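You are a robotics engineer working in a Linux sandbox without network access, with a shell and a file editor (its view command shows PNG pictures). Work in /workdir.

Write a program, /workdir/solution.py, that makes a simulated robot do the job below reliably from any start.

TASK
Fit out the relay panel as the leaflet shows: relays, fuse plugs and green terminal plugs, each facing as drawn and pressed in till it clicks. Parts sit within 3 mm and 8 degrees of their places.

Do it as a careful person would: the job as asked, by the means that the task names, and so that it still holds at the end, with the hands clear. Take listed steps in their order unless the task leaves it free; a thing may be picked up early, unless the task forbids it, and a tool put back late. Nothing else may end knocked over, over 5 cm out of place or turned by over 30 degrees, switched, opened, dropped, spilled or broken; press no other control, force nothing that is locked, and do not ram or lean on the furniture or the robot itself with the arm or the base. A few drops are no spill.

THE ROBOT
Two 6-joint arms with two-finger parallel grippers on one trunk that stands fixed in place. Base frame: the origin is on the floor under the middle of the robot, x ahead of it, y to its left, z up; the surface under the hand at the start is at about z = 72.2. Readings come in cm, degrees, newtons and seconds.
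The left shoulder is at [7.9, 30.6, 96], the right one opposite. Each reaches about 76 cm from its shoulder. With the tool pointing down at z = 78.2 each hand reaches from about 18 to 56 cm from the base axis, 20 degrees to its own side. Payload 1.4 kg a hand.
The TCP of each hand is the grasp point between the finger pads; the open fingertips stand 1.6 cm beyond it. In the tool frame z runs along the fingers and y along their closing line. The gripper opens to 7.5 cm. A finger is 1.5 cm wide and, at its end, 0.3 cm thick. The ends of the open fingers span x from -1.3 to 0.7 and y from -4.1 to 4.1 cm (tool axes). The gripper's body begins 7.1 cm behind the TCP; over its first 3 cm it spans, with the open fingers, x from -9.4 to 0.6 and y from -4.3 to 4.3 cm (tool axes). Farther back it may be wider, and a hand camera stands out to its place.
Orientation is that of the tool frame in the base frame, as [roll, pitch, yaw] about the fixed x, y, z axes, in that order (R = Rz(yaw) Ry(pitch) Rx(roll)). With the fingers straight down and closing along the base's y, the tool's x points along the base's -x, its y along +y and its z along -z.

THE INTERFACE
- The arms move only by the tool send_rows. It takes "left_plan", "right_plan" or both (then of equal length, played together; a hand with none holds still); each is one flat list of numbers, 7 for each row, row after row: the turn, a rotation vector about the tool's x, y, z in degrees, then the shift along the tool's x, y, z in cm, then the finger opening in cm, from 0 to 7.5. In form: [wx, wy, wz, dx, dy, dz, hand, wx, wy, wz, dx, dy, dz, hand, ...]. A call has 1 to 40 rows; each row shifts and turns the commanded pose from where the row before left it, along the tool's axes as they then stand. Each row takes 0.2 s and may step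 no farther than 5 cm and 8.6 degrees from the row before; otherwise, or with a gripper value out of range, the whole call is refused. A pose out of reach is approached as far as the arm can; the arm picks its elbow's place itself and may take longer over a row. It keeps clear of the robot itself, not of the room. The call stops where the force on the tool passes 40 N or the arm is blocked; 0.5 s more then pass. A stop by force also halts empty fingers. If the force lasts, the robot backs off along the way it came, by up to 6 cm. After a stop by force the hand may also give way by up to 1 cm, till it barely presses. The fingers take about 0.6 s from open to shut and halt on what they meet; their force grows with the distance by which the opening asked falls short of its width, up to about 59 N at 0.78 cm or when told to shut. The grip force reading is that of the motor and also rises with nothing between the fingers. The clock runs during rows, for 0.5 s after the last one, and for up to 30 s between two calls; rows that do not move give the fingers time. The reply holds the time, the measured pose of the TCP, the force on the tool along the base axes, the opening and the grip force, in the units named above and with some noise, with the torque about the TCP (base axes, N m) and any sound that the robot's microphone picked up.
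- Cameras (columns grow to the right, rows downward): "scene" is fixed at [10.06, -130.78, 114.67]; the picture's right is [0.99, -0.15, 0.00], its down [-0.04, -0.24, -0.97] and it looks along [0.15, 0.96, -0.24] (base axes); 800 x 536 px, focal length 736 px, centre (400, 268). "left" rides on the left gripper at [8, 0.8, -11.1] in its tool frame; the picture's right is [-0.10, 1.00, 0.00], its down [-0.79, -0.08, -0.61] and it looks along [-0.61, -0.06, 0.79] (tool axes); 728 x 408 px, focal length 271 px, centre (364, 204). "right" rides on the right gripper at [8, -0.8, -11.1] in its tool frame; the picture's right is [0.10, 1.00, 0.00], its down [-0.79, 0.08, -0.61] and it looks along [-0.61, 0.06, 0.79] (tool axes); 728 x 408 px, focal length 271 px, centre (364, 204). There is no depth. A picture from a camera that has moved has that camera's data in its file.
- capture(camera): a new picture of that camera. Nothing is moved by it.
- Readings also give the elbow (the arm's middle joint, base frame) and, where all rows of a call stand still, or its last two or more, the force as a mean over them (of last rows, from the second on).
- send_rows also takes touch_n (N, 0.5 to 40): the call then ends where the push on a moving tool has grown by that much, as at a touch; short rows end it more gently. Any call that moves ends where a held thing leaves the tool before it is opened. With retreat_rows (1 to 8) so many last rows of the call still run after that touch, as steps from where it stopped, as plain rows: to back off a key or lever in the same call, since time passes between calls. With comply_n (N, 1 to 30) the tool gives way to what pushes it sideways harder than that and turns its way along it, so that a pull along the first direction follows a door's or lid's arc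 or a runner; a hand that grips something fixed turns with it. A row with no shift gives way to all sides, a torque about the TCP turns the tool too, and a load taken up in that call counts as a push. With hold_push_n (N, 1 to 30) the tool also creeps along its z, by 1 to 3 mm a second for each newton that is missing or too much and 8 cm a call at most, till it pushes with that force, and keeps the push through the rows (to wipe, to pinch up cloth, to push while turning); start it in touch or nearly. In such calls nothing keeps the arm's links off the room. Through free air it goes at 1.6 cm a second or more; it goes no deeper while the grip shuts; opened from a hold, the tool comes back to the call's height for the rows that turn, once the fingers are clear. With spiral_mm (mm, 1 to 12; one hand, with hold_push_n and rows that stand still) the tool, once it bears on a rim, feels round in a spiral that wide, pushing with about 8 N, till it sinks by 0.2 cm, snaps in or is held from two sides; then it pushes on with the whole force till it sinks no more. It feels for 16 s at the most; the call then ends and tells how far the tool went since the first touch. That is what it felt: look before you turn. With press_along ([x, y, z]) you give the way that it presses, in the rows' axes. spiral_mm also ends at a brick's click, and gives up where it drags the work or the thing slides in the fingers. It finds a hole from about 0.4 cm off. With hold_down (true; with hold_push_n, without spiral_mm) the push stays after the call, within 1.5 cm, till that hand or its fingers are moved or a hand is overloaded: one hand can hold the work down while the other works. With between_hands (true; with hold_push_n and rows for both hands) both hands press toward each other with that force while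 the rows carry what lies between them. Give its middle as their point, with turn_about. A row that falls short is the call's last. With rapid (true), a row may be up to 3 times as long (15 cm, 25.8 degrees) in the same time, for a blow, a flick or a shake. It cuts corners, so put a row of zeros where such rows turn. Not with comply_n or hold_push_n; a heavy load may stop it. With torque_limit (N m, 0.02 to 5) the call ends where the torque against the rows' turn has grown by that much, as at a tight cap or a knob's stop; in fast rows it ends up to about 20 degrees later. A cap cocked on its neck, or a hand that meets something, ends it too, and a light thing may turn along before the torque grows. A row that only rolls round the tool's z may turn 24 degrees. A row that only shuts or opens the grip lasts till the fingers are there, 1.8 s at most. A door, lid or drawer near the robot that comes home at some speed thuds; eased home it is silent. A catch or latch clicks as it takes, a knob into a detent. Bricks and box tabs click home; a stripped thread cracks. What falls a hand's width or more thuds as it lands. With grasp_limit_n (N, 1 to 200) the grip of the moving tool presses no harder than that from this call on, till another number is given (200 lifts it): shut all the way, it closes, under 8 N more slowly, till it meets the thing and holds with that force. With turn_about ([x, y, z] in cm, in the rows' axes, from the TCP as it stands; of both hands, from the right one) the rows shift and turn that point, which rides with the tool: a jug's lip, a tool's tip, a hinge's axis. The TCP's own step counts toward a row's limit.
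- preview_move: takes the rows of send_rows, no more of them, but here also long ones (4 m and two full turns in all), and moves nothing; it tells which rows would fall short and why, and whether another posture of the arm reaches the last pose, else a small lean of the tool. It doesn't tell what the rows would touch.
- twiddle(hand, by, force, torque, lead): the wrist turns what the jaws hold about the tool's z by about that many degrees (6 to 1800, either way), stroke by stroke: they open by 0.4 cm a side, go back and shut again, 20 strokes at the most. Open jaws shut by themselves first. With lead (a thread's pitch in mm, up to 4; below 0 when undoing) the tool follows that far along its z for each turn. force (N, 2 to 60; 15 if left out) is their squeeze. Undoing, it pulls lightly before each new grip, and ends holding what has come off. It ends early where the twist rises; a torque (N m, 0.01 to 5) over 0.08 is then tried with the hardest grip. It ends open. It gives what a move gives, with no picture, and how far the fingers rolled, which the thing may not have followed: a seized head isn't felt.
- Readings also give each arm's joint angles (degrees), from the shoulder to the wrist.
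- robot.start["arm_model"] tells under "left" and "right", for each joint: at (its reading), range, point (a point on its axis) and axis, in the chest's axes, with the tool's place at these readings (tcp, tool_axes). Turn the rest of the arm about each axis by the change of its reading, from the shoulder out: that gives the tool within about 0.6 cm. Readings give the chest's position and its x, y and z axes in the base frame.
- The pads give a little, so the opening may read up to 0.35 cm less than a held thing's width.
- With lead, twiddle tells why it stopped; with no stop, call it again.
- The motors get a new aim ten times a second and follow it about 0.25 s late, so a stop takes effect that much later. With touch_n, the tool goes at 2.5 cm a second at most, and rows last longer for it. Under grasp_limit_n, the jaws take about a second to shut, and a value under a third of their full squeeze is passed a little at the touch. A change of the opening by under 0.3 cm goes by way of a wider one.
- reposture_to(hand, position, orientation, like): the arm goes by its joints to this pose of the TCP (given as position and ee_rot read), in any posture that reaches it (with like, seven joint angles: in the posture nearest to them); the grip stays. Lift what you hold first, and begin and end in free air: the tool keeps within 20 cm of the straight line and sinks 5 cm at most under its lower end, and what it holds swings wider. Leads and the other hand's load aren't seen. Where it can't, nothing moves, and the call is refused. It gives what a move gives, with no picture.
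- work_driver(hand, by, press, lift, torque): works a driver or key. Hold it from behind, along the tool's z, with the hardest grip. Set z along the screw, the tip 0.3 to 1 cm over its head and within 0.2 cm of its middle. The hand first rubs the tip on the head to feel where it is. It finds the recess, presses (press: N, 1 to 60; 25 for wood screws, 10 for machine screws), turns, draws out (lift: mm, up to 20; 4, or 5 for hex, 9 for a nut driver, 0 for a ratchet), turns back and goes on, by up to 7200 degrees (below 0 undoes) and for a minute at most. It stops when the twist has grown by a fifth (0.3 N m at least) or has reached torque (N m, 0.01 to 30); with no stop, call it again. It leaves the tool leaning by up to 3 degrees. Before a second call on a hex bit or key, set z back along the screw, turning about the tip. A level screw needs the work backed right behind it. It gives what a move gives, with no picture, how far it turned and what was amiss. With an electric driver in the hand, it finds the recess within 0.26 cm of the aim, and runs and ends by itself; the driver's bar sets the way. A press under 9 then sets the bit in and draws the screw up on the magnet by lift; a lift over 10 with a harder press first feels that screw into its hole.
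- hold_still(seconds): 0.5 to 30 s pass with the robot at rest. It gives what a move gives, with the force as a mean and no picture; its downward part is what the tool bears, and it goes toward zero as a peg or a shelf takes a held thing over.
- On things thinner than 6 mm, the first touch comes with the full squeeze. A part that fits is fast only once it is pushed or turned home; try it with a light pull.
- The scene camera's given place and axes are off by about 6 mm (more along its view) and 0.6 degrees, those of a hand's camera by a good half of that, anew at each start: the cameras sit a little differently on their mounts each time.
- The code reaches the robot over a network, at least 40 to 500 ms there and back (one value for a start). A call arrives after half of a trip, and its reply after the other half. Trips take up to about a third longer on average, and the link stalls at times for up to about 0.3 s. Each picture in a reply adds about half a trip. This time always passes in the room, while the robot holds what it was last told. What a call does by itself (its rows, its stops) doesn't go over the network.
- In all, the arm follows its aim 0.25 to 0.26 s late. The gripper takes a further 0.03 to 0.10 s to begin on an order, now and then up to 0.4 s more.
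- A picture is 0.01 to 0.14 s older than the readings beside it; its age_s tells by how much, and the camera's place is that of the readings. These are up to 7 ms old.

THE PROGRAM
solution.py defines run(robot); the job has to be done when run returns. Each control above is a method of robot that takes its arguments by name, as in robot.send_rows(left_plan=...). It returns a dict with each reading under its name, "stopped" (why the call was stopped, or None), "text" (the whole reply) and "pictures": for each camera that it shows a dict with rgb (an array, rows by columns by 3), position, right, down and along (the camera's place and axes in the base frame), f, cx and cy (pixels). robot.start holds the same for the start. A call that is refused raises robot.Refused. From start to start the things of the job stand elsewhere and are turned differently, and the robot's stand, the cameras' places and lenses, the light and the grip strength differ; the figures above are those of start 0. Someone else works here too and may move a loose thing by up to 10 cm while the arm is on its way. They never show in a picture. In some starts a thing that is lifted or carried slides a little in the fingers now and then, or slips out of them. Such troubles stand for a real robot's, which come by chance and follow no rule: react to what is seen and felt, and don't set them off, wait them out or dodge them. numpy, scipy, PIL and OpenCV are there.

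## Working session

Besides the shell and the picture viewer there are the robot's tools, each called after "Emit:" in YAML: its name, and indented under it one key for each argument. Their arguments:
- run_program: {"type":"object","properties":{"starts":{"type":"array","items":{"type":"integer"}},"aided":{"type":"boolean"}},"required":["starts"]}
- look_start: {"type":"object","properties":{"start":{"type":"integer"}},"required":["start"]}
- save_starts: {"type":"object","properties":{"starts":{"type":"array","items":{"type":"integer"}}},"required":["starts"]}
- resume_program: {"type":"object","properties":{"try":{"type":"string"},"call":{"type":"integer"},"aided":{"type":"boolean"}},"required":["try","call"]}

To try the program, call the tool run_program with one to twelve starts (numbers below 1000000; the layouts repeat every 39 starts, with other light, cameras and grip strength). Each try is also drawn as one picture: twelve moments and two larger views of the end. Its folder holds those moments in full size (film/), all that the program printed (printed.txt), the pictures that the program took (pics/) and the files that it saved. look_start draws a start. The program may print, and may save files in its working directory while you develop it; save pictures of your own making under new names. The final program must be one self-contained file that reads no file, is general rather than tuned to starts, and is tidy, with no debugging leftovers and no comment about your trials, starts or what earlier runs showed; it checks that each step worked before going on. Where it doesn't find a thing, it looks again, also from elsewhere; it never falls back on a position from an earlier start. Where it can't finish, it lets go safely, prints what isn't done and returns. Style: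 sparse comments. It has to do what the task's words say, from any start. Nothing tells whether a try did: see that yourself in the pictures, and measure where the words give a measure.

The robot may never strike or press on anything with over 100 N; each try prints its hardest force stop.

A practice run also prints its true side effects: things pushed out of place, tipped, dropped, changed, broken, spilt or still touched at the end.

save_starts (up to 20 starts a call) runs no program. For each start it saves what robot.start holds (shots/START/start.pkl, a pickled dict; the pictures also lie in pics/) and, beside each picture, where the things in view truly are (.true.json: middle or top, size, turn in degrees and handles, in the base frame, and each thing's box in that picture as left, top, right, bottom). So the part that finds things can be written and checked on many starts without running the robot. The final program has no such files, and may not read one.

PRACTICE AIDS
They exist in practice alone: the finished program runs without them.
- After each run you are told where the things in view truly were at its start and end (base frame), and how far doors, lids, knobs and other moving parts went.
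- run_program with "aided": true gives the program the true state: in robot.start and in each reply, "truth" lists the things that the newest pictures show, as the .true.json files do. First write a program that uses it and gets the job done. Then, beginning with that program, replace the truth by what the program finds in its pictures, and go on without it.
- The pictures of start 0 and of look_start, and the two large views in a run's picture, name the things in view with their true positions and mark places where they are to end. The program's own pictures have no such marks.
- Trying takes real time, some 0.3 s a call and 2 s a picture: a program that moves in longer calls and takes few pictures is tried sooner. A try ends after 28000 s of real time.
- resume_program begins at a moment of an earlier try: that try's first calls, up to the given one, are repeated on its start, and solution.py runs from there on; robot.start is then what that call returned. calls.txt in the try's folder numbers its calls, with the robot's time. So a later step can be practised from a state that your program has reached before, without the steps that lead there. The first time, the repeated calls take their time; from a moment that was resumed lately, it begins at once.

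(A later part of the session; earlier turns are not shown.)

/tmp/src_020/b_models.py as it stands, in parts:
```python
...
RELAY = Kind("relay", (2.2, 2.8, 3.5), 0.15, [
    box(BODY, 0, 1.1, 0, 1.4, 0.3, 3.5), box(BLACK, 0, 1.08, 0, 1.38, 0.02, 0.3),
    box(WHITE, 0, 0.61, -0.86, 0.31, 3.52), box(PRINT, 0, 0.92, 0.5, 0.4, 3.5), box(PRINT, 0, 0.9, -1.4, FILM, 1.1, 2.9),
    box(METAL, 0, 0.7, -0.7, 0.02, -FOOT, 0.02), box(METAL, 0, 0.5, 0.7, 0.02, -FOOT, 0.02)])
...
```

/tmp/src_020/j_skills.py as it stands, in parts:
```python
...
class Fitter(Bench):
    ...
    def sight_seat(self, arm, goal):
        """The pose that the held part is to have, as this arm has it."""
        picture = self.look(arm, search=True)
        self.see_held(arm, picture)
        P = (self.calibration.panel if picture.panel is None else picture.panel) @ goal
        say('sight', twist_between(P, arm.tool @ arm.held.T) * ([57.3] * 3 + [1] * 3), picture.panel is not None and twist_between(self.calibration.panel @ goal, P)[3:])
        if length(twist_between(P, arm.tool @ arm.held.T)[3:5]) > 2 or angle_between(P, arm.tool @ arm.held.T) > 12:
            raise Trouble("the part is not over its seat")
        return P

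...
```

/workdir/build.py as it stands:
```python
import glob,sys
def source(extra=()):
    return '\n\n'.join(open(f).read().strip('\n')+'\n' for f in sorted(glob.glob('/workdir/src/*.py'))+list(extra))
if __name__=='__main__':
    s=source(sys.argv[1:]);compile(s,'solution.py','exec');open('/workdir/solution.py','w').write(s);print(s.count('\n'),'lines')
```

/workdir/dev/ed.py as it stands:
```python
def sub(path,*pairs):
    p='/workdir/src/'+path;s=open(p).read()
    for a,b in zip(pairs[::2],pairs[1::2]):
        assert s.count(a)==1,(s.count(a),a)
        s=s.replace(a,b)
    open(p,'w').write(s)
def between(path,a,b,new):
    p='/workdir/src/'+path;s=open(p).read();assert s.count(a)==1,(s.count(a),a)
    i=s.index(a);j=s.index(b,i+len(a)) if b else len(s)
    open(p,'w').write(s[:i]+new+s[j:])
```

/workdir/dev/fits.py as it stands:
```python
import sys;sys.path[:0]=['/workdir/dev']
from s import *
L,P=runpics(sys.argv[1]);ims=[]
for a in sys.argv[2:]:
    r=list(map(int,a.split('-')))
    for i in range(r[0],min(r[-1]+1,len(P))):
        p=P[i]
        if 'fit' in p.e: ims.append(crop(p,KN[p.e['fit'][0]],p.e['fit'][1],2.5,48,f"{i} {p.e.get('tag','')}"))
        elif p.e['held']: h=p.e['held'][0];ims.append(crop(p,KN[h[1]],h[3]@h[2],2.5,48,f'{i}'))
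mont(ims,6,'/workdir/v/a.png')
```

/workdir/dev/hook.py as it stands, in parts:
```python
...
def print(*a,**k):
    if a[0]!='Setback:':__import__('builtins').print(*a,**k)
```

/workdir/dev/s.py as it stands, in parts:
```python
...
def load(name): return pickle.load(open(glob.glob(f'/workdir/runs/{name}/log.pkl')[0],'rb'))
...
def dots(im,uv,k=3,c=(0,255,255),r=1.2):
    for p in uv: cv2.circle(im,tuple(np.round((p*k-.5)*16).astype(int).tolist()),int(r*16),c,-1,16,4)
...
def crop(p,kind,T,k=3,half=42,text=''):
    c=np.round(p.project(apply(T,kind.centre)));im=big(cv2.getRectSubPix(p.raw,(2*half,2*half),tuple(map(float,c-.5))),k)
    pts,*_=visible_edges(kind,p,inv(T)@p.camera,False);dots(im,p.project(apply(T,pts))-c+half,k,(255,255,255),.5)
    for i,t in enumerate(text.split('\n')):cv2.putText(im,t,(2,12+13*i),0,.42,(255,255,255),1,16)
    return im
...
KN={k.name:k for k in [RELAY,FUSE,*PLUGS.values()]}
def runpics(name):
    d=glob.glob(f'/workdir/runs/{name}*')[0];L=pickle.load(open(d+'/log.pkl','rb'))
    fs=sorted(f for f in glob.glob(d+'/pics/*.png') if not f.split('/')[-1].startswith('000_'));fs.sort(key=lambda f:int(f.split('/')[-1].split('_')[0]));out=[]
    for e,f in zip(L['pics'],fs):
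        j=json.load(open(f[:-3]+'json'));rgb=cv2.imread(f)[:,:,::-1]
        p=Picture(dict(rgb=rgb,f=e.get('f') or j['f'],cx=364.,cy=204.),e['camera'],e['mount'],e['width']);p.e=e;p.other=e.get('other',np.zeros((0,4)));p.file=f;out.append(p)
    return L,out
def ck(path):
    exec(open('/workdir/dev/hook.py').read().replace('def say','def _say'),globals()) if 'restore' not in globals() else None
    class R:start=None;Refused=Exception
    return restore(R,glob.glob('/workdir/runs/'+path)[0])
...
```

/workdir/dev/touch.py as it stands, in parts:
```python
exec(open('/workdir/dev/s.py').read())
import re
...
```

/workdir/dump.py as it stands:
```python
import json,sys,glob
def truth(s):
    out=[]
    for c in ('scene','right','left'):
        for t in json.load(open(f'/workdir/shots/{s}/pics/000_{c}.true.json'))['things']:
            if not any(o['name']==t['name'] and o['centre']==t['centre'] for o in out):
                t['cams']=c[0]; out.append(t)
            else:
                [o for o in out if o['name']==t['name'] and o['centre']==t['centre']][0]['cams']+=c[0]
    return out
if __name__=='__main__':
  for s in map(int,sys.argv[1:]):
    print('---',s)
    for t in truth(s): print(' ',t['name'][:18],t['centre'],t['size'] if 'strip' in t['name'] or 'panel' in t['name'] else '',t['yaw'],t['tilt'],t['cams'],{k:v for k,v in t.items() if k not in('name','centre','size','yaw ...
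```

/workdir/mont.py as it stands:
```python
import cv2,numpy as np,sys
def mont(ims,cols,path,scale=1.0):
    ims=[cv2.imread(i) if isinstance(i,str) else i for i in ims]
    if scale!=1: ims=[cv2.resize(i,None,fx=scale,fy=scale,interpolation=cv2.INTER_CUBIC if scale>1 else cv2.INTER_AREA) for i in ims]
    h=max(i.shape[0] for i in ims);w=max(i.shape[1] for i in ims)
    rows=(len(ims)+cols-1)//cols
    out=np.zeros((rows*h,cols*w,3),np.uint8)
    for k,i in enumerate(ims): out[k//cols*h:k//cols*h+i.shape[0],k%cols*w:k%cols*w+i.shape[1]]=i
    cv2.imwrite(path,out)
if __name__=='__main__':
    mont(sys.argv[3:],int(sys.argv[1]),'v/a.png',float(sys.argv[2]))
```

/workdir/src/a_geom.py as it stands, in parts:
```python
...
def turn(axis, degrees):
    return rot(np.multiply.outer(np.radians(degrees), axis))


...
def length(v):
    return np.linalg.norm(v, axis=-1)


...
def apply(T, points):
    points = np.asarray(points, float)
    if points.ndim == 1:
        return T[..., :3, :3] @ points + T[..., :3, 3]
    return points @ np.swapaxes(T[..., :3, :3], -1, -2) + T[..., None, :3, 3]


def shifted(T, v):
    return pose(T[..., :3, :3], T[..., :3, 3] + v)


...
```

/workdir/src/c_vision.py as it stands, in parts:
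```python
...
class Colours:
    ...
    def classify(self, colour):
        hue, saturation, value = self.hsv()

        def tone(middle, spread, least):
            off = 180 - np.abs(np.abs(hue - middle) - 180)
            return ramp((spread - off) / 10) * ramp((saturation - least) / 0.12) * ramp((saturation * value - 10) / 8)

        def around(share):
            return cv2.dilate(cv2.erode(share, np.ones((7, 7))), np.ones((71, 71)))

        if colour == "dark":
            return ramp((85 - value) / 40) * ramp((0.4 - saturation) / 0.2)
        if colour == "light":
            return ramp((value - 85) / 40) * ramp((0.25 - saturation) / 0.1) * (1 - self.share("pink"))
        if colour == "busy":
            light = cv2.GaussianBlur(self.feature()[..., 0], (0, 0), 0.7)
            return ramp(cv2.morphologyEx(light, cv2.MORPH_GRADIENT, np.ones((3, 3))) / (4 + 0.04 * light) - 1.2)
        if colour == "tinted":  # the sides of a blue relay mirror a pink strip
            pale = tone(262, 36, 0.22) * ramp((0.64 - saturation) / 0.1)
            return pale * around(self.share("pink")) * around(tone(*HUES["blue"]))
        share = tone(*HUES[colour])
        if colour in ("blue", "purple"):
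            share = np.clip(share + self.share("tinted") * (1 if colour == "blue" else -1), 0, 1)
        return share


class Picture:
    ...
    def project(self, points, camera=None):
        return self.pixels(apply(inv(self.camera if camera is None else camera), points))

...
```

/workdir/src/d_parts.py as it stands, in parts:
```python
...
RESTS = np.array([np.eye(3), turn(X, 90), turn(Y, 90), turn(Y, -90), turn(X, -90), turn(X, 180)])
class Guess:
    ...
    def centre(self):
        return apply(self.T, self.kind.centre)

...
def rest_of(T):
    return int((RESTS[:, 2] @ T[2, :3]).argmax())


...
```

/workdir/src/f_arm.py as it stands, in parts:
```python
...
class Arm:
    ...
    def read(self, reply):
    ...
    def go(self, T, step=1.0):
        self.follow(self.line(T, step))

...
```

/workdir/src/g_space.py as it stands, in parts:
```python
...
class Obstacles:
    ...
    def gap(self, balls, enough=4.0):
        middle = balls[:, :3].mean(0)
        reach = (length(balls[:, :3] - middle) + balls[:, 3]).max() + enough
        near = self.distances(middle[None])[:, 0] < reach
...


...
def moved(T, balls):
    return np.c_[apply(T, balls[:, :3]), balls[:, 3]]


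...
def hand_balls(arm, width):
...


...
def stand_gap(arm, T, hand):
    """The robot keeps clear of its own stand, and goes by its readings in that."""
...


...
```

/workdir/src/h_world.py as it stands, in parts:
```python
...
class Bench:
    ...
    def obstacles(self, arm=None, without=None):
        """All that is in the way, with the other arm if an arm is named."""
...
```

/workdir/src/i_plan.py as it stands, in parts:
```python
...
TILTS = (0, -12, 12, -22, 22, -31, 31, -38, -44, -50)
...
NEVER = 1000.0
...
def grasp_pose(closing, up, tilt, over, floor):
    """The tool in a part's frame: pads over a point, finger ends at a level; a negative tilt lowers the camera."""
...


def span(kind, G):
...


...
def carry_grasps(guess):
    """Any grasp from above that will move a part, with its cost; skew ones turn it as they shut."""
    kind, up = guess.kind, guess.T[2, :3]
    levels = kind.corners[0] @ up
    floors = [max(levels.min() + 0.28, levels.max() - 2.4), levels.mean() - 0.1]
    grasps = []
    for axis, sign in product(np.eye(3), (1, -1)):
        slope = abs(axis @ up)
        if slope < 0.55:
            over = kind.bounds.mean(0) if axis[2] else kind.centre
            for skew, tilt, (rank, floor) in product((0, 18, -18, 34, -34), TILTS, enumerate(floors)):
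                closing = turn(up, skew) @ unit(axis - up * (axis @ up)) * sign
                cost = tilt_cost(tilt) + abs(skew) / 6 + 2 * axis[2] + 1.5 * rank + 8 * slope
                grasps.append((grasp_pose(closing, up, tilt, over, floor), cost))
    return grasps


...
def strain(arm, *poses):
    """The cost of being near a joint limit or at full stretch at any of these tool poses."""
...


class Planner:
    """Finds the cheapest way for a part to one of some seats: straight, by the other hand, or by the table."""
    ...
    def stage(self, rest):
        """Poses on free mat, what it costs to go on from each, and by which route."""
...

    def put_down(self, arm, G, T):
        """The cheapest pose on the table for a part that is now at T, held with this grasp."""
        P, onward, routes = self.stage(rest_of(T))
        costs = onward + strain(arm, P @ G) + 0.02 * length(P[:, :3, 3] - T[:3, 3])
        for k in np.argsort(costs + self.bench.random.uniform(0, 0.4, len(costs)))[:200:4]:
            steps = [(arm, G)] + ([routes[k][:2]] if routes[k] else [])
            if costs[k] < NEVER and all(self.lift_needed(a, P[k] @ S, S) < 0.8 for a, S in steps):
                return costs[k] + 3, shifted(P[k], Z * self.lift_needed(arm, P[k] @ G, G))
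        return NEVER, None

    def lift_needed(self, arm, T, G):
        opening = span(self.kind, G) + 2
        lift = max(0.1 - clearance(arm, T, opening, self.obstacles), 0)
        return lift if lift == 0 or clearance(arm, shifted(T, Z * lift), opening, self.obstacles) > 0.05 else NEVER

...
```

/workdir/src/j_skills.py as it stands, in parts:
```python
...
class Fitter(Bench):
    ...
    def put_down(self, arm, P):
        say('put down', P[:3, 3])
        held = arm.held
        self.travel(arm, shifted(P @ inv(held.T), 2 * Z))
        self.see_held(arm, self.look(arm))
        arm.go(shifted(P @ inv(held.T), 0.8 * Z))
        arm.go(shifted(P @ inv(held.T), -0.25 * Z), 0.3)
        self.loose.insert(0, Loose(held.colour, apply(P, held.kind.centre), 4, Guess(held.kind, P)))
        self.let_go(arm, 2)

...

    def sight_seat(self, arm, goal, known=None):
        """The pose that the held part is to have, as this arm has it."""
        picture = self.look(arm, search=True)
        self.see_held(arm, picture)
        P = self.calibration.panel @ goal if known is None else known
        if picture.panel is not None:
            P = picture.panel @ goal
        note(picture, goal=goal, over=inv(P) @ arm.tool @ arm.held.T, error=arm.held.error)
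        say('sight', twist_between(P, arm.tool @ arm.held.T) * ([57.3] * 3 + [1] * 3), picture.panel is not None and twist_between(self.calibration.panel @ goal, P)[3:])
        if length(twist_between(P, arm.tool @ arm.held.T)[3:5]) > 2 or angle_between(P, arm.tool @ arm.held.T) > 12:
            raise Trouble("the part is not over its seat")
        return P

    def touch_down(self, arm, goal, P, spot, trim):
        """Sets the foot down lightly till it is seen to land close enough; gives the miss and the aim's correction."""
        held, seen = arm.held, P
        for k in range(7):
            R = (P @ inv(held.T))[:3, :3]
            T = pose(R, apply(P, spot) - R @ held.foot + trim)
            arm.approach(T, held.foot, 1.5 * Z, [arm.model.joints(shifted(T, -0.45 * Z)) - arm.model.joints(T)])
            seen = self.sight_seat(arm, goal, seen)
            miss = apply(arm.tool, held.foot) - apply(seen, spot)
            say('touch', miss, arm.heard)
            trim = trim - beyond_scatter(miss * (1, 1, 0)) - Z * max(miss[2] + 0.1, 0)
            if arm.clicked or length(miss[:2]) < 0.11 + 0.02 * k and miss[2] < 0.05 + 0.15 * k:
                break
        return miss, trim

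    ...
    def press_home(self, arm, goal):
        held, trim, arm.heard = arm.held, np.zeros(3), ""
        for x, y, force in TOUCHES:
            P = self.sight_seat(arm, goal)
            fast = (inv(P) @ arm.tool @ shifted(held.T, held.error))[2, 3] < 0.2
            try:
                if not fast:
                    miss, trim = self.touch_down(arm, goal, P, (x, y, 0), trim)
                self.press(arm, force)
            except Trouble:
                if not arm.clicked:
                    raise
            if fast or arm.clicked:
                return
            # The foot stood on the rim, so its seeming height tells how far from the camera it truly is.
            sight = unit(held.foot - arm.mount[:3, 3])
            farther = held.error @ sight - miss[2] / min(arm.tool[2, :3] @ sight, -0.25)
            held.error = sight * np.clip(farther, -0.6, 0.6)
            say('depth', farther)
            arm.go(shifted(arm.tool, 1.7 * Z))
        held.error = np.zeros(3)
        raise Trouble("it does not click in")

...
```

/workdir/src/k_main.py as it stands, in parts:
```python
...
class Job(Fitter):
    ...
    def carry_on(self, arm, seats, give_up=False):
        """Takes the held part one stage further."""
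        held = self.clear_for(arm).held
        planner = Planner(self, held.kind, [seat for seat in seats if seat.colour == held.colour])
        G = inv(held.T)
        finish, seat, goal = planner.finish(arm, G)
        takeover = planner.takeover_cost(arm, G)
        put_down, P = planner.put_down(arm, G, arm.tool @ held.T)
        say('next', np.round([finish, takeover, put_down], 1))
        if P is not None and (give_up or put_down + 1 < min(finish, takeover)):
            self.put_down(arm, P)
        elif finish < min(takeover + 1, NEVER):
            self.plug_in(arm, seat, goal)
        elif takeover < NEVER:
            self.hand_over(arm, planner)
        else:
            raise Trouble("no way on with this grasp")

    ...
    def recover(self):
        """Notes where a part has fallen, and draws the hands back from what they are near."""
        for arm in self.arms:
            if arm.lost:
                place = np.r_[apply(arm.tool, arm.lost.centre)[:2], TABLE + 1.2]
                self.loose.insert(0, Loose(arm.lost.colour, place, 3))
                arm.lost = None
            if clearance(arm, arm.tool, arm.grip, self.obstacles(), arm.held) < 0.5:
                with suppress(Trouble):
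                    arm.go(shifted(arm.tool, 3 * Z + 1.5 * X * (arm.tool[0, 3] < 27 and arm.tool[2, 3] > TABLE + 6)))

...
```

```bash
cd /workdir && export OPENBLAS_NUM_THREADS=1 && cat > /tmp/e.py <<'E'
import sys;sys.path[:0]=['/workdir/dev']
from ed import *
sub('j_skills.py','goal, known=None):','goal):','''        P = self.calibration.panel @ goal if known is None else known
        if picture.panel is not None:
            P = picture.panel @ goal
''','''        P = (self.calibration.panel if picture.panel is None else picture.panel) @ goal
''','held, seen = arm.held, P','held = arm.held','self.sight_seat(arm, goal, seen)','self.sight_seat(arm, goal)')
E
python3 /tmp/e.py; grep -n "LOWER\b.*=" src/a_geom.py; cat > /tmp/t.py <<'E'
exec(open('/workdir/dev/s.py').read())
print(sorted((t['centre'][0],t['centre'][1],t['centre'][2],t['name'][:9],n) for n in range(39) for t in truth(n) if t['centre'][0]<24.2))
for path in ('021_start56/ck179.pkl','021_start66/ck175.pkl'):
    job,part,seats=ck(path);g=part.guess;pl=Planner(job,g.kind,seats,part);print(g.centre,rest_of(g.T));res=[]
    for arm in job.arms:
      for c,skew,tilt,roll in product((X,-X,Y,-Y),(0,18,-18),range(-66,56,6),(0,12,-12,24,-24)):
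        cl=turn(Z,skew)@c;up=turn(np.cross(cl,Z),roll)@Z;cl=turn(np.cross(cl,Z),roll)@cl
        G=grasp_pose(cl,up,tilt,g.kind.centre,g.kind.centre@up-0.2);T=g.T@G
        s=strain(arm,T,shifted(T,3*Z))
        if s<NEVER:
            w=span(g.kind,G)+1.2;hb=hand_balls(arm,w)
            sg=min(stand_gap(arm,shifted(T,h*Z),hb) for h in (0,3))
            if sg>-1.5:res.append((round(sg,1),arm.name[0],int(np.degrees(np.arctan2(T[1,0],T[0,0]))),skew,tilt,roll,round(float(s),1),round(pl.obstacles.gap(moved(T,hb)),1)))
    for r0 in (0,12,24):print(r0,[tuple(map(str,r)) and ' '.join(map(str,r)) for r in sorted([r for r in res if abs(r[5])==r0],reverse=True)[:6]])
E
python3 /tmp/t.py
```

```text
90:LOWER = np.radians([-120, -60, -68, -88, -88, -118])
129:    return np.nan_to_num(np.degrees(np.minimum(q - LOWER, UPPER - q).min(-1)), nan=-99)
[(19.6, 26.5, 74.4, 'orange re', 27), (19.7, 24.2, 74.4, 'blue rela', 17), (20.2, -14.0, 73.0, 'three way', 28), (20.6, -22.6, 73.0, 'five way ', 24), (20.6, 10.7, 74.4, 'orange re', 17), (20.8, -14.0, 72.8, 'red fuse ', 2), (21.4, -39.5, 72.8, 'red fuse ', 0), (21.5, 15.6, 74.4, 'orange re', 28), (21.5, 28.5, 74.4, 'purple re', 28), (22.2, -18.7, 72.8, 'yellow fu', 13), (22.5, -29.9, 73.0, 'five way ', 13), (22.7, -28.2, 73.0, 'four way ', 5), (23.0, 16.7, 74.4, 'blue rela', 24), (23.0, 32.1, 75.1, 'blue rela', 13), (23.1, -12.3, 74.4, 'blue rela', 13), (23.5, 5.2, 74.4, 'purple re', 17)]Traceback (most recent call last):
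  File "/tmp/t.py", line 4, in <module>
    job,part,seats=ck(path);g=part.guess;pl=Planner(job,g.kind,seats,part);print(g.centre,rest_of(g.T));res=[]
                                                                           ~~~~~^^^^^^^^^^^^^^^^^^^^^^^
  File "<string>", line 57, in print
ValueError: The truth value of an array with more than one element is ambiguous. Use a.any() or a.all()
```

```bash
cd /workdir && export OPENBLAS_NUM_THREADS=1 && sed -i "s/if a\[0\]!='Setback:'/if str(a[0])!='Setback:'/" dev/hook.py && sed -i '2d' /tmp/t.py && python3 /tmp/t.py; sed -n 91p src/a_geom.py
```

```text
[18.24 24.4  74.55] 0
0 ['3.1 l -178 -18 54 0 0.0 -0.8', '2.5 l -178 -18 48 0 0.0 0.1', '2.4 l -160 0 54 0 0.0 -0.7', '2.1 l -160 0 48 0 0.0 0.2', '1.1 l -178 -18 42 0 0.0 1.3', '1.0 l -142 18 54 0 0.0 -0.7']
12 ['2.7 l 166 -18 54 -12 0.0 -1.5', '2.6 l -162 -18 54 12 0.0 -1.6', '2.6 l -176 0 54 -12 0.0 -1.4', '2.5 l 168 -18 48 -12 0.0 -0.6', '2.5 l -165 -18 48 12 0.0 -0.7', '2.0 l -144 0 54 12 0.0 -1.5']
24 ['2.2 l 152 -18 54 -24 0.0 -2.3', '2.1 l 157 -18 48 -24 0.0 -1.5', '2.1 l -149 -18 54 24 0.1 -2.4', '2.0 l -154 -18 48 24 0.0 -1.6', '1.8 l -131 0 54 24 0.0 -2.2', '1.7 l 170 0 54 -24 0.0 -2.2']
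[18.32 26.79 74.61] 0
0 ['1.6 l -154 -18 54 0 0.0 -0.8', '1.4 l -154 -18 48 0 0.0 -0.6', '1.3 l 150 18 54 0 0.0 -0.8', '1.0 l 150 18 48 0 0.0 -0.5', '0.7 l -154 -18 42 0 0.0 -0.0', '0.6 l 150 18 42 0 0.0 -0.0']
12 ['1.9 l -170 -18 54 -12 0.0 -1.6', '1.6 l 166 18 54 12 0.0 -1.6', '1.4 l -138 -18 54 12 0.0 -1.7', '1.2 r 163 18 48 12 2.2 -0.7', '1.2 l -141 -18 48 12 0.0 -0.8', '1.1 l 134 18 54 -12 0.0 -1.6']
24 ['1.9 r -179 18 54 24 0.5 -2.4', '1.1 l -125 -18 54 24 0.0 -2.5', '1.0 l -130 -18 48 24 0.0 -1.7', '0.9 l 175 -18 54 -24 0.0 -2.5', '0.9 l 121 18 54 -24 0.1 -2.5', '0.8 l 126 18 48 -24 0.0 -1.6']
UPPER = np.radians([120, 118, 85, 88, 88, 118])
```

```bash
cd /workdir && export OPENBLAS_NUM_THREADS=1 && cat > /tmp/t.py <<'E'
exec(open('/workdir/dev/s.py').read())
for d in sorted(glob.glob('/workdir/runs/0[12]*/log.pkl')):
    n=int(d.split('start')[1].split('/')[0])
    try:L=pickle.load(open(d,'rb'));t=[x for x in truth(n%39) if 'panel' in x['name']][0];print(n,(L['places'][0]-np.r_[t['centre'][:2],t['yaw']]).round(1),end=' ')
    except Exception as e:pass
E
python3 /tmp/t.py; echo; cat dev/fake.py | cut -c1-220 | head -40
```

```text
105 [-0.2  0.9  1.3] 13 [-0.1  0.8  1.6] 150 [4.6 0.7 1.5] 204 [-0.4  0.9  1.3] 236 [ 0.3 -1.3 -1.3] 40 [-0.   1.7  1.9] 41 [ 0.3 -1.5 -1. ] 48 [-1.3  1.3  1.9] 52 [-0.1  0.8  1.5] 56 [-1.2  0.2  0.1] 66 [-0.2  0.9  1.3] 48 [-1.2  1.4  1.9] 
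"""Kinematic stand-in for the robot with a painted camera: for logic and planning only."""
import sys,time,traceback,glob;sys.path[:0]=['/workdir','/workdir/dev']
import s as S
from s import *
RGB=dict(orange=(225,120,30),blue=(35,90,200),purple=(140,60,180),red=(225,40,35),yellow=(225,200,30),green=(95,190,85))
MC={PLATE:(170,168,165),BLACK:(50,50,50),HOLE:(12,12,12),WHITE:(228,225,220),BOARD:(45,90,48),GREEN:(85,175,75),METAL:(190,190,190),SCREW:(110,110,110)}
def scene(s,seed=0):
    tr=truth(s%39);rng=np.random.default_rng(s+seed);parts=[];fix=[]
    pt=[t for t in tr if 'panel' in t['name']][0];panel=flat_pose([*pt['centre'][:2],pt['yaw']]);sheet=flat_pose([pt['centre'][0]+19,pt['centre'][1]-7,-90])
    for t in tr:
        n=t['name']
        if 'strip' in n: h=np.array(t['size'])/2;fix.append((flat_pose([*t['centre'][:2],t['yaw']]),np.array([[-h[0],-h[1],0],[h[0],h[1],1.4]])))
        elif n=='leaflet': sheet=flat_pose([*t['centre'][:2],t['yaw']])@pose(p=(0,-9.65,0))
        elif n.endswith(('relay','fuse plug','terminal plug')):
            k=RELAY if 'relay' in n else FUSE if 'fuse' in n else PLUGS[dict(thr=3,fou=4,fiv=5)[n[:3]]]
            R=turn(Z,t['yaw'])@turn(X,t['tilt']) if k is not FUSE else turn(Z,rng.uniform(0,360))@turn(Y,90)
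            parts.append(dict(k=k,c=tcol(t),T=pose(R,t['centre']-R@k.bounds.mean(0)),by={},seated=False))
    return panel,sheet,fix,parts
SLAB=Obstacles([(np.eye(4),[(-30,-46,82.6),(17.4,46,89.5)])])
class Fake:
    class Refused(Exception):pass
    def __init__(s,n):
        rng=s.rng=np.random.default_rng(n);s.panel,s.sheet,s.fix,s.parts=scene(n);s.clock=0;s.npic=0;s.ncall=0;s.hits=[];st=start(n%39)
        s.m={h:ArmModel((6,30*d,96)) for h,d in SIDES.items()};s.q={h:readq(st,h) for h in SIDES};s.cmd={h:forward(s.q[h]) for h in SIDES};s.w={h:7.5 for h in SIDES}
        for m in s.m.values():m.errors[:12]=rng.normal(size=12)*ArmModel.SPREAD[:12]
        s.mount={h:nudged(nominal_mount(d),rng.normal(size=6)*[.002,.002,.002,.2,.2,.3]) for h,d in SIDES.items()};s.start=s.reply()
    def tool(s,h):return s.m[h].tool(s.q[h])
    def reply(s,**k):
        r={'stopped':None,'text':' '.join(k),'clock':round(s.clock,1),'chest position':[0,0,96],**k}
        for h,d in SIDES.items():
            T=forward(s.q[h]);a=np.degrees(s.q[h]);r.update({h+'_position':T[:3,3]+s.m[h].shoulder,h+'_ee_rot':Rotation.from_matrix(T[:3,:3]).as_euler('xyz',degrees=True),h+'_width':s.w[h],h+'_force':[0,0,0],h+'_joint an
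        return r
    def step(s,h,T):
        q=inverse(T)
        if leeway(q)<-2:return False
        class A:mount=s.mount[h]
        B=moved(shifted(T,s.m[h].shoulder),hand_balls(A,s.w[h]));B[-1,3]=.8
        if SLAB.gap(B)<0:print('SLAB',T[:3,3]);return False
        s.cmd[h]=T
        if any(h in p['by'] and p['seated'] for p in s.parts):return True
```

```bash
cd /workdir && export OPENBLAS_NUM_THREADS=1 && grep -A22 "c277 " runs/021_start52/say.txt | sed 's/  */ /g' | grep -v "ck pick" | cut -c1-140 | head -8; grep -A6 -m1 "pick right" <(sed -n '/c277 /,$p' runs/021_start52/say.txt) | sed 's/  */ /g' | cut -c1-130; grep -B9 -m1 "no way on" runs/021_start66/say.txt | sed 's/  */ /g' | cut -c1-150; cat dev/fits.py | tail -5 | cut -c1-250
```

```text
[76 c277 35] SEATED F2 yellow snug 0.86 2.2
[77 c279 36] examine red [('fuse ', 2, 4.0), ('fuse ', 1, 5.7)] snug 0.56 [ 48.44 -33.24 74.13]
[78 c281 38] examine red [('fuse ', 2, 1.9), ('fuse ', 2, 6.6)] snug 0.95 [ 49.2 -33.59 73.14]
[78 c281 40] TROUBLE no way to grasp it pick:1877
[79 c283 40] examine red [('fuse ', 2, 2.9), ('fuse ', 1, 4.0)] snug 0.56 [ 49.42 -33.86 74.11]
[80 c285 42] examine red [('fuse ', 2, 1.6), ('fuse ', 2, 6.6)] snug 0.92 [ 49.14 -33.69 73.13]
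[80 c285 45] TROUBLE no way to grasp it pick:1877
[81 c287 45] examine red [('fuse ', 2, 3.1), ('fuse ', 1, 4.9)] snug 0.62 [ 48.83 -33.5 74.01]
[187 c528 174] pick right 6.443497662036535 [-0. -0. 1.] [ 0.51 -0.86 -0. ] 3.603726825933764
[188 c530 174] review green snug 0.87 [-0.01 -0.12 0.03]
[188 c533 174] reached [-0. -0.01 -0.02] [0. 0. 0.]
[188 c534 174] shut 2.5 2.5000000000026317 5 way plug
[189 c536 175] held green 0.8 [0.05 0.5 0.17] [ 0.01 -0.01 -0.01] 2.5
[189 c536 175] next [1000. 1000. 6.6]
[189 c536 175] put down [42.23 11.67 73. ]
[144 c420 79] ck pick
[145 c424 81] examine green [('5 way', 5, 4.1), ('5 way', 4, 4.1)] snug 0.40 [ 39.25 -28.52 73.17]
[146 c426 88] examine green [('5 way', 0, 3.1), ('4 way', 0, 6.1)] snug 0.89 [ 39.55 -28.25 73.51]
[146 c426 89] pick right 4.112329715610066 [1. 0.01 0.01] [ 0.01 -0.99 -0.17] 4.065409710664234
[147 c428 89] review green snug 0.73 [-0.07 0.03 -0.06]
[147 c431 89] reached [ 0.1 -0.03 0.04] [0. 0. 0.]
[147 c432 89] shut 2.43 2.4400000000022843 5 way plug
[148 c434 90] held green 0.74 [ 0.08 -0.05 -0.05] [-0.08 0. 0.13] 2.43
[148 c434 90] next [1000. 1000. 1000.]
[148 c434 90] TROUBLE no way on with this grasp carry_on
    for i in range(r[0],min(r[-1]+1,len(P))):
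        p=P[i]
        if 'fit' in p.e: ims.append(crop(p,KN[p.e['fit'][0]],p.e['fit'][1],2.5,48,f"{i} {p.e.get('tag','')}"))
        elif p.e['held']: h=p.e['held'][0];ims.append(crop(p,KN[h[1]],h[3]@h[2],2.5,48,f'{i}'))
mont(ims,6,'/workdir/v/a.png')
```

```bash
cd /workdir && export OPENBLAS_NUM_THREADS=1 && cat > /tmp/t.py <<'E'
exec(open('/workdir/dev/s.py').read())
ims=[]
for run,ii in (('021_start52',[77,78,80]),('021_start66',[145,146,148])):
    L,P=runpics(run)
    for i in ii:
        p=P[i];k,T=p.e['fit'];im=crop(p,KN[k],T,2.5,60,str(i));c=np.round(p.project(apply(T,KN[k].centre)))
        for S,b in L['strips']:
            o=np.array([[b[0][0],b[0][1],1.4],[b[1][0],b[0][1],1.4],[b[1][0],b[1][1],1.4],[b[0][0],b[1][1],1.4]])
            dots(im,p.project(apply(S,np.linspace(o,np.roll(o,1,0),60).reshape(-1,3)))-c+60,2.5,(0,255,255),.7)
        ims.append(im);print(i,T[2,:3],end=' ')
mont(ims,3,'/workdir/v/a.png')
E
python3 /tmp/t.py; grep -E "^\[(8[0-9]|9[0-9]|10[0-9]) " runs/021_start52/say.txt | grep -E "pick (l|r)|shut|review" | sed 's/  */ /g' | cut -c1-130 | head -4
```

```text
77 [-1.    -0.001 -0.001] 78 [-0.943  0.001 -0.333] 80 [-0.945 -0.012 -0.326] 145 [-0.003 -0.003 -1.   ] 146 [-0.009  0.674  0.739] 148 [-0.006  0.672  0.74 ] [85 c297 55] pick left 13.48444198767556 [ 0.01 1. -0. ] [ 0.65 -0.01 0.76] 5.211271279066015
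[86 c299 55] review red snug 0.53 [-0.33 0.38 0.23]
```

View /workdir/v/a.png

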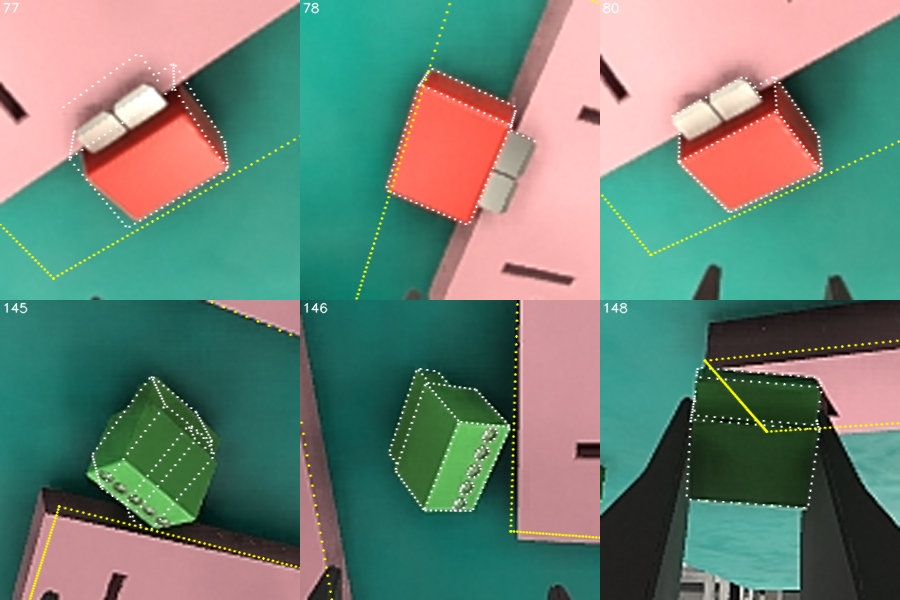

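```bash
cd /workdir && export OPENBLAS_NUM_THREADS=1 && cat > /tmp/e.py <<'E'
import sys;sys.path[:0]=['/workdir/dev']
from ed import *
sub('c_vision.py','''        if colour in ("blue", "purple"):
''','''        if colour == "pink":
            share = share * (1 - cv2.dilate(self.share("red"), np.ones((5, 5))))
        if colour in ("blue", "purple"):
''')
sub('i_plan.py','product((0, 18, -18, 34, -34), TILTS, enumerate(floors))','product((0, 18, -18, 34, -34), TILTS + (37, 42, 47), enumerate(floors))')
between('i_plan.py','    def put_down(','    def lift_needed','''    def put_down(self, arm, G, T, drop=0.8):
        """The cheapest pose on the table for a part that is now at T, held with this grasp."""
        best = NEVER, None
        for rest in np.flatnonzero((RESTS[:, 2] @ G[:3, 2] < -0.55) & (np.abs(RESTS[:, 2] @ G[:3, 1]) < 0.6)):
            P, onward, routes = self.stage(rest)
            effort = 3 + 3 * (rest != rest_of(T)) + 12 * (rest == 0 and self.kind is not RELAY)
            costs = effort + onward + strain(arm, P @ G) + 0.02 * length(P[:, :3, 3] - T[:3, 3])
            for k in np.argsort(costs + self.bench.random.uniform(0, 0.4, len(costs)))[:200:4]:
                steps = [(arm, G)] + ([routes[k][:2]] if routes[k] else [])
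                if costs[k] < best[0] and all(self.lift_needed(a, P[k] @ S, S) < drop for a, S in steps):
                    best = costs[k], shifted(P[k], Z * self.lift_needed(arm, P[k] @ G, G))
                    break
        return best

''')
sub('k_main.py','planner.put_down(arm, G, arm.tool @ held.T)','planner.put_down(arm, G, arm.tool @ held.T, 2 if give_up else 0.8)')
s=open('/workdir/dev/fake.py').read()
s=s.replace("parts=[];fix=[]\n","parts=[];fix=[]\n    for t in tr:t['centre'][0]+=float(__import__('os').environ.get('DX',0))\n")
open('/workdir/dev/fake.py','w').write(s)
E
python3 /tmp/e.py; (DX=-2 python3 dev/fake.py 17 28 2 > /tmp/a.txt 2>&1 &  DX=-2 python3 dev/fake.py 27 24 0 > /tmp/b.txt 2>&1; wait); cut -c1-260 /tmp/a.txt /tmp/b.txt
```

```text
Traceback (most recent call last):
  File "/workdir/dev/fake.py", line 119, in <module>
    try:g['run'](r)
        ~~~~~~~~^^^
  File "/workdir/solution.py", line 2243, in run
    obs('hover')
    ~~~^^^^^^^^^
  File "/workdir/solution.py", line 2239, in obs
    tr=min([t for t in r['truth'] if 'relay' in t['name'] and 'panel' not in t['name']],key=lambda t:length(np.array(t['centre'])-T[:3,3]))
                       ~^^^^^^^^^
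KeyError: 'truth'
17 seated 0 clock 0 cpu 3 trouble {} hits []
Traceback (most recent call last):
  File "/workdir/dev/fake.py", line 119, in <module>
    try:g['run'](r)
        ~~~~~~~~^^^
  File "/workdir/solution.py", line 2243, in run
    obs('hover')
    ~~~^^^^^^^^^
  File "/workdir/solution.py", line 2239, in obs
    tr=min([t for t in r['truth'] if 'relay' in t['name'] and 'panel' not in t['name']],key=lambda t:length(np.array(t['centre'])-T[:3,3]))
                       ~^^^^^^^^^
KeyError: 'truth'
28 seated 0 clock 0 cpu 2 trouble {} hits []
Traceback (most recent call last):
  File "/workdir/dev/fake.py", line 119, in <module>
    try:g['run'](r)
        ~~~~~~~~^^^
  File "/workdir/solution.py", line 2243, in run
    obs('hover')
    ~~~^^^^^^^^^
  File "/workdir/solution.py", line 2239, in obs
    tr=min([t for t in r['truth'] if 'relay' in t['name'] and 'panel' not in t['name']],key=lambda t:length(np.array(t['centre'])-T[:3,3]))
                       ~^^^^^^^^^
KeyError: 'truth'
2 seated 0 clock 0 cpu 3 trouble {} hits []
Traceback (most recent call last):
  File "/workdir/dev/fake.py", line 119, in <module>
    try:g['run'](r)
        ~~~~~~~~^^^
  File "/workdir/solution.py", line 2243, in run
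    obs('hover')
    ~~~^^^^^^^^^
  File "/workdir/solution.py", line 2239, in obs
    tr=min([t for t in r['truth'] if 'relay' in t['name'] and 'panel' not in t['name']],key=lambda t:length(np.array(t['centre'])-T[:3,3]))
                       ~^^^^^^^^^
KeyError: 'truth'
27 seated 0 clock 0 cpu 2 trouble {} hits []
Traceback (most recent call last):
  File "/workdir/dev/fake.py", line 119, in <module>
    try:g['run'](r)
        ~~~~~~~~^^^
  File "/workdir/solution.py", line 2243, in run
    obs('hover')
    ~~~^^^^^^^^^
  File "/workdir/solution.py", line 2239, in obs
    tr=min([t for t in r['truth'] if 'relay' in t['name'] and 'panel' not in t['name']],key=lambda t:length(np.array(t['centre'])-T[:3,3]))
                       ~^^^^^^^^^
KeyError: 'truth'
24 seated 0 clock 0 cpu 2 trouble {} hits []
Traceback (most recent call last):
  File "/workdir/dev/fake.py", line 119, in <module>
    try:g['run'](r)
        ~~~~~~~~^^^
  File "/workdir/solution.py", line 2243, in run
    obs('hover')
    ~~~^^^^^^^^^
  File "/workdir/solution.py", line 2239, in obs
    tr=min([t for t in r['truth'] if 'relay' in t['name'] and 'panel' not in t['name']],key=lambda t:length(np.array(t['centre'])-T[:3,3]))
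                       ~^^^^^^^^^
KeyError: 'truth'
0 seated 0 clock 0 cpu 3 trouble {} hits []
```

```bash
cd /workdir && cat > dev/fk.sh <<'E'
#!/bin/bash
# fk.sh "layouts A" "layouts B"
cd /workdir; export OPENBLAS_NUM_THREADS=1; python3 build.py dev/hook.py >/dev/null
python3 dev/fake.py $1 > /tmp/a.txt 2>&1 & python3 dev/fake.py $2 > /tmp/b.txt 2>&1; wait
cat /tmp/a.txt /tmp/b.txt | grep -E "seated|Error" | cut -c1-230 | uniq | head -${3:-14}
E
chmod +x dev/fk.sh; DX=-2 dev/fk.sh "17 28 2" "27 24 0"
```

```text
17 seated 9 clock 827 cpu 173 trouble {} hits []
28 seated 9 clock 634 cpu 79 trouble {} hits [('panel', -0.2, 102), ('panel', -0.2, 103)]
2 seated 9 clock 783 cpu 150 trouble {} hits []
27 seated 10 clock 640 cpu 94 trouble {} hits [('yellow', -0.5, 78), ('yellow', -0.5, 80), ('yellow', -0.5, 82)]
24 seated 9 clock 769 cpu 206 trouble {} hits []
0 seated 10 clock 628 cpu 82 trouble {} hits [('red', -0.5, 71)]
```

```bash
cd /workdir && for n in 17 28 2 24; do grep TROUBLE /tmp/fake$n.txt | cut -d' ' -f5- | sort | uniq -c | cut -c1-100 | head -3;  grep -B2 -m1 "no way to" /tmp/fake$n.txt | cut -c1-120; grep "Not fit" /tmp/fake$n.txt; done; sed -i 's/Setback:/TROUBLE/' dev/fake.py; grep -n "TROUBLE" dev/fake.py | cut -c1-250
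```

```text
     23 no way to grasp it pick:1910
      3 out of reach pick:1925 reach_round:1900 go follow send
[25 c63 16] ck pick
[26 c67 17] examine orange [('relay', 0, 0.3), ('relay', 0, 2.8)] snug 0.92 [18.51 10.85 74.96]
[26 c67 19] TROUBLE no way to grasp it pick:1910
Not fitted: K3 (blue relay)
     20 no way to grasp it pick:1910
[71 c208 41] ck pick
[72 c212 42] examine red [('fuse ', 2, -0.4), ('fuse ', 2, 2.4)] snug 0.94 [ 18.8  -13.64  72.9 ]
[72 c212 45] TROUBLE no way to grasp it pick:1910
Not fitted: F1 (red fuse plug)
     15 no way to grasp it pick:1910
      5 nowhere to look from pick:1907 examine close_look viewpoint
[96 c288 62] examine green [('5 way', 1, 0.3), ('5 way', 1, 1.0)] snug 0.94 [ 18.2  -22.35  73.07]
[97 c290 70] examine green [('5 way', 1, 0.6), ('5 way', 1, 2.1)] snug 0.95 [ 18.22 -22.34  73.1 ]
[97 c290 73] TROUBLE no way to grasp it pick:1910
Not fitted: X2 (green 5 way plug)
```

Emit:
save_starts:
  starts: [56,95,134,173,212,251,290,329,368,407,446,485]

```text
shots/56: start.pkl, pics/000_scene.true.json, pics/000_right.true.json, pics/000_left.true.json
shots/95: start.pkl, pics/000_scene.true.json, pics/000_right.true.json, pics/000_left.true.json
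shots/134: start.pkl, pics/000_scene.true.json, pics/000_right.true.json, pics/000_left.true.json
shots/173: start.pkl, pics/000_scene.true.json, pics/000_right.true.json, pics/000_left.true.json
shots/212: start.pkl, pics/000_scene.true.json, pics/000_right.true.json, pics/000_left.true.json
shots/251: start.pkl, pics/000_scene.true.json, pics/000_right.true.json, pics/000_left.true.json
shots/290: start.pkl, pics/000_scene.true.json, pics/000_right.true.json, pics/000_left.true.json
shots/329: start.pkl, pics/000_scene.true.json, pics/000_right.true.json, pics/000_left.true.json
shots/368: start.pkl, pics/000_scene.true.json, pics/000_right.true.json, pics/000_left.true.json
shots/407: start.pkl, pics/000_scene.true.json, pics/000_right.true.json, pics/000_left.true.json
shots/446: start.pkl, pics/000_scene.true.json, pics/000_right.true.json, pics/000_left.true.json
shots/485: start.pkl, pics/000_scene.true.json, pics/000_right.true.json, pics/000_left.true.json
```

```bash
cd /workdir && cat > /tmp/t.py <<'E'
import sys;sys.path[:0]=['/workdir']
from dump import truth
for n in range(17,486,39):
    T=truth(n);print(n,[(t['centre'],t['yaw']) for t in T if 'panel' in t['name']],min(t['centre'] for t in T))
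print([(t['centre'],t['yaw']) for t in truth(9) if 'panel' in t['name']])
E
python3 /tmp/t.py
```

```text
17 [([42.1, -1.8, 74.2], -88.0)] [19.7, 24.2, 74.4]
56 [([42.1, -1.8, 74.2], -88.0)] [19.7, 24.2, 74.4]
95 [([42.1, -1.8, 74.2], -88.0)] [19.7, 24.2, 74.4]
134 [([42.1, -1.8, 74.2], -88.0)] [19.7, 24.2, 74.4]
173 [([42.1, -1.8, 74.2], -88.0)] [19.7, 24.2, 74.4]
212 [([42.1, -1.8, 74.2], -88.0)] [19.7, 24.2, 74.4]
251 [([42.1, -1.8, 74.2], -88.0)] [19.7, 24.2, 74.4]
290 [([42.1, -1.8, 74.2], -88.0)] [19.7, 24.2, 74.4]
329 [([42.1, -1.8, 74.2], -88.0)] [19.7, 24.2, 74.4]
368 [([42.1, -1.8, 74.2], -88.0)] [19.7, 24.2, 74.4]
407 [([42.1, -1.8, 74.2], -88.0)] [19.7, 24.2, 74.4]
446 [([42.1, -1.8, 74.2], -88.0)] [19.7, 24.2, 74.4]
485 [([42.1, -1.8, 74.2], -88.0)] [19.7, 24.2, 74.4]
[([49.5, 2.0, 74.2], -90.0)]
```

```bash
cd /workdir && cat > /tmp/e.py <<'E'
import sys;sys.path[:0]=['/workdir/dev']
from ed import *
sub('k_main.py','''                with suppress(Trouble):
                    arm.go(shifted(arm.tool, 3''','''                with suppress(Trouble, self.robot.Refused):
                    arm.go(shifted(arm.tool, 3''')
E
python3 /tmp/e.py; python3 build.py dev/hook.py
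```

```text
2251 lines
```

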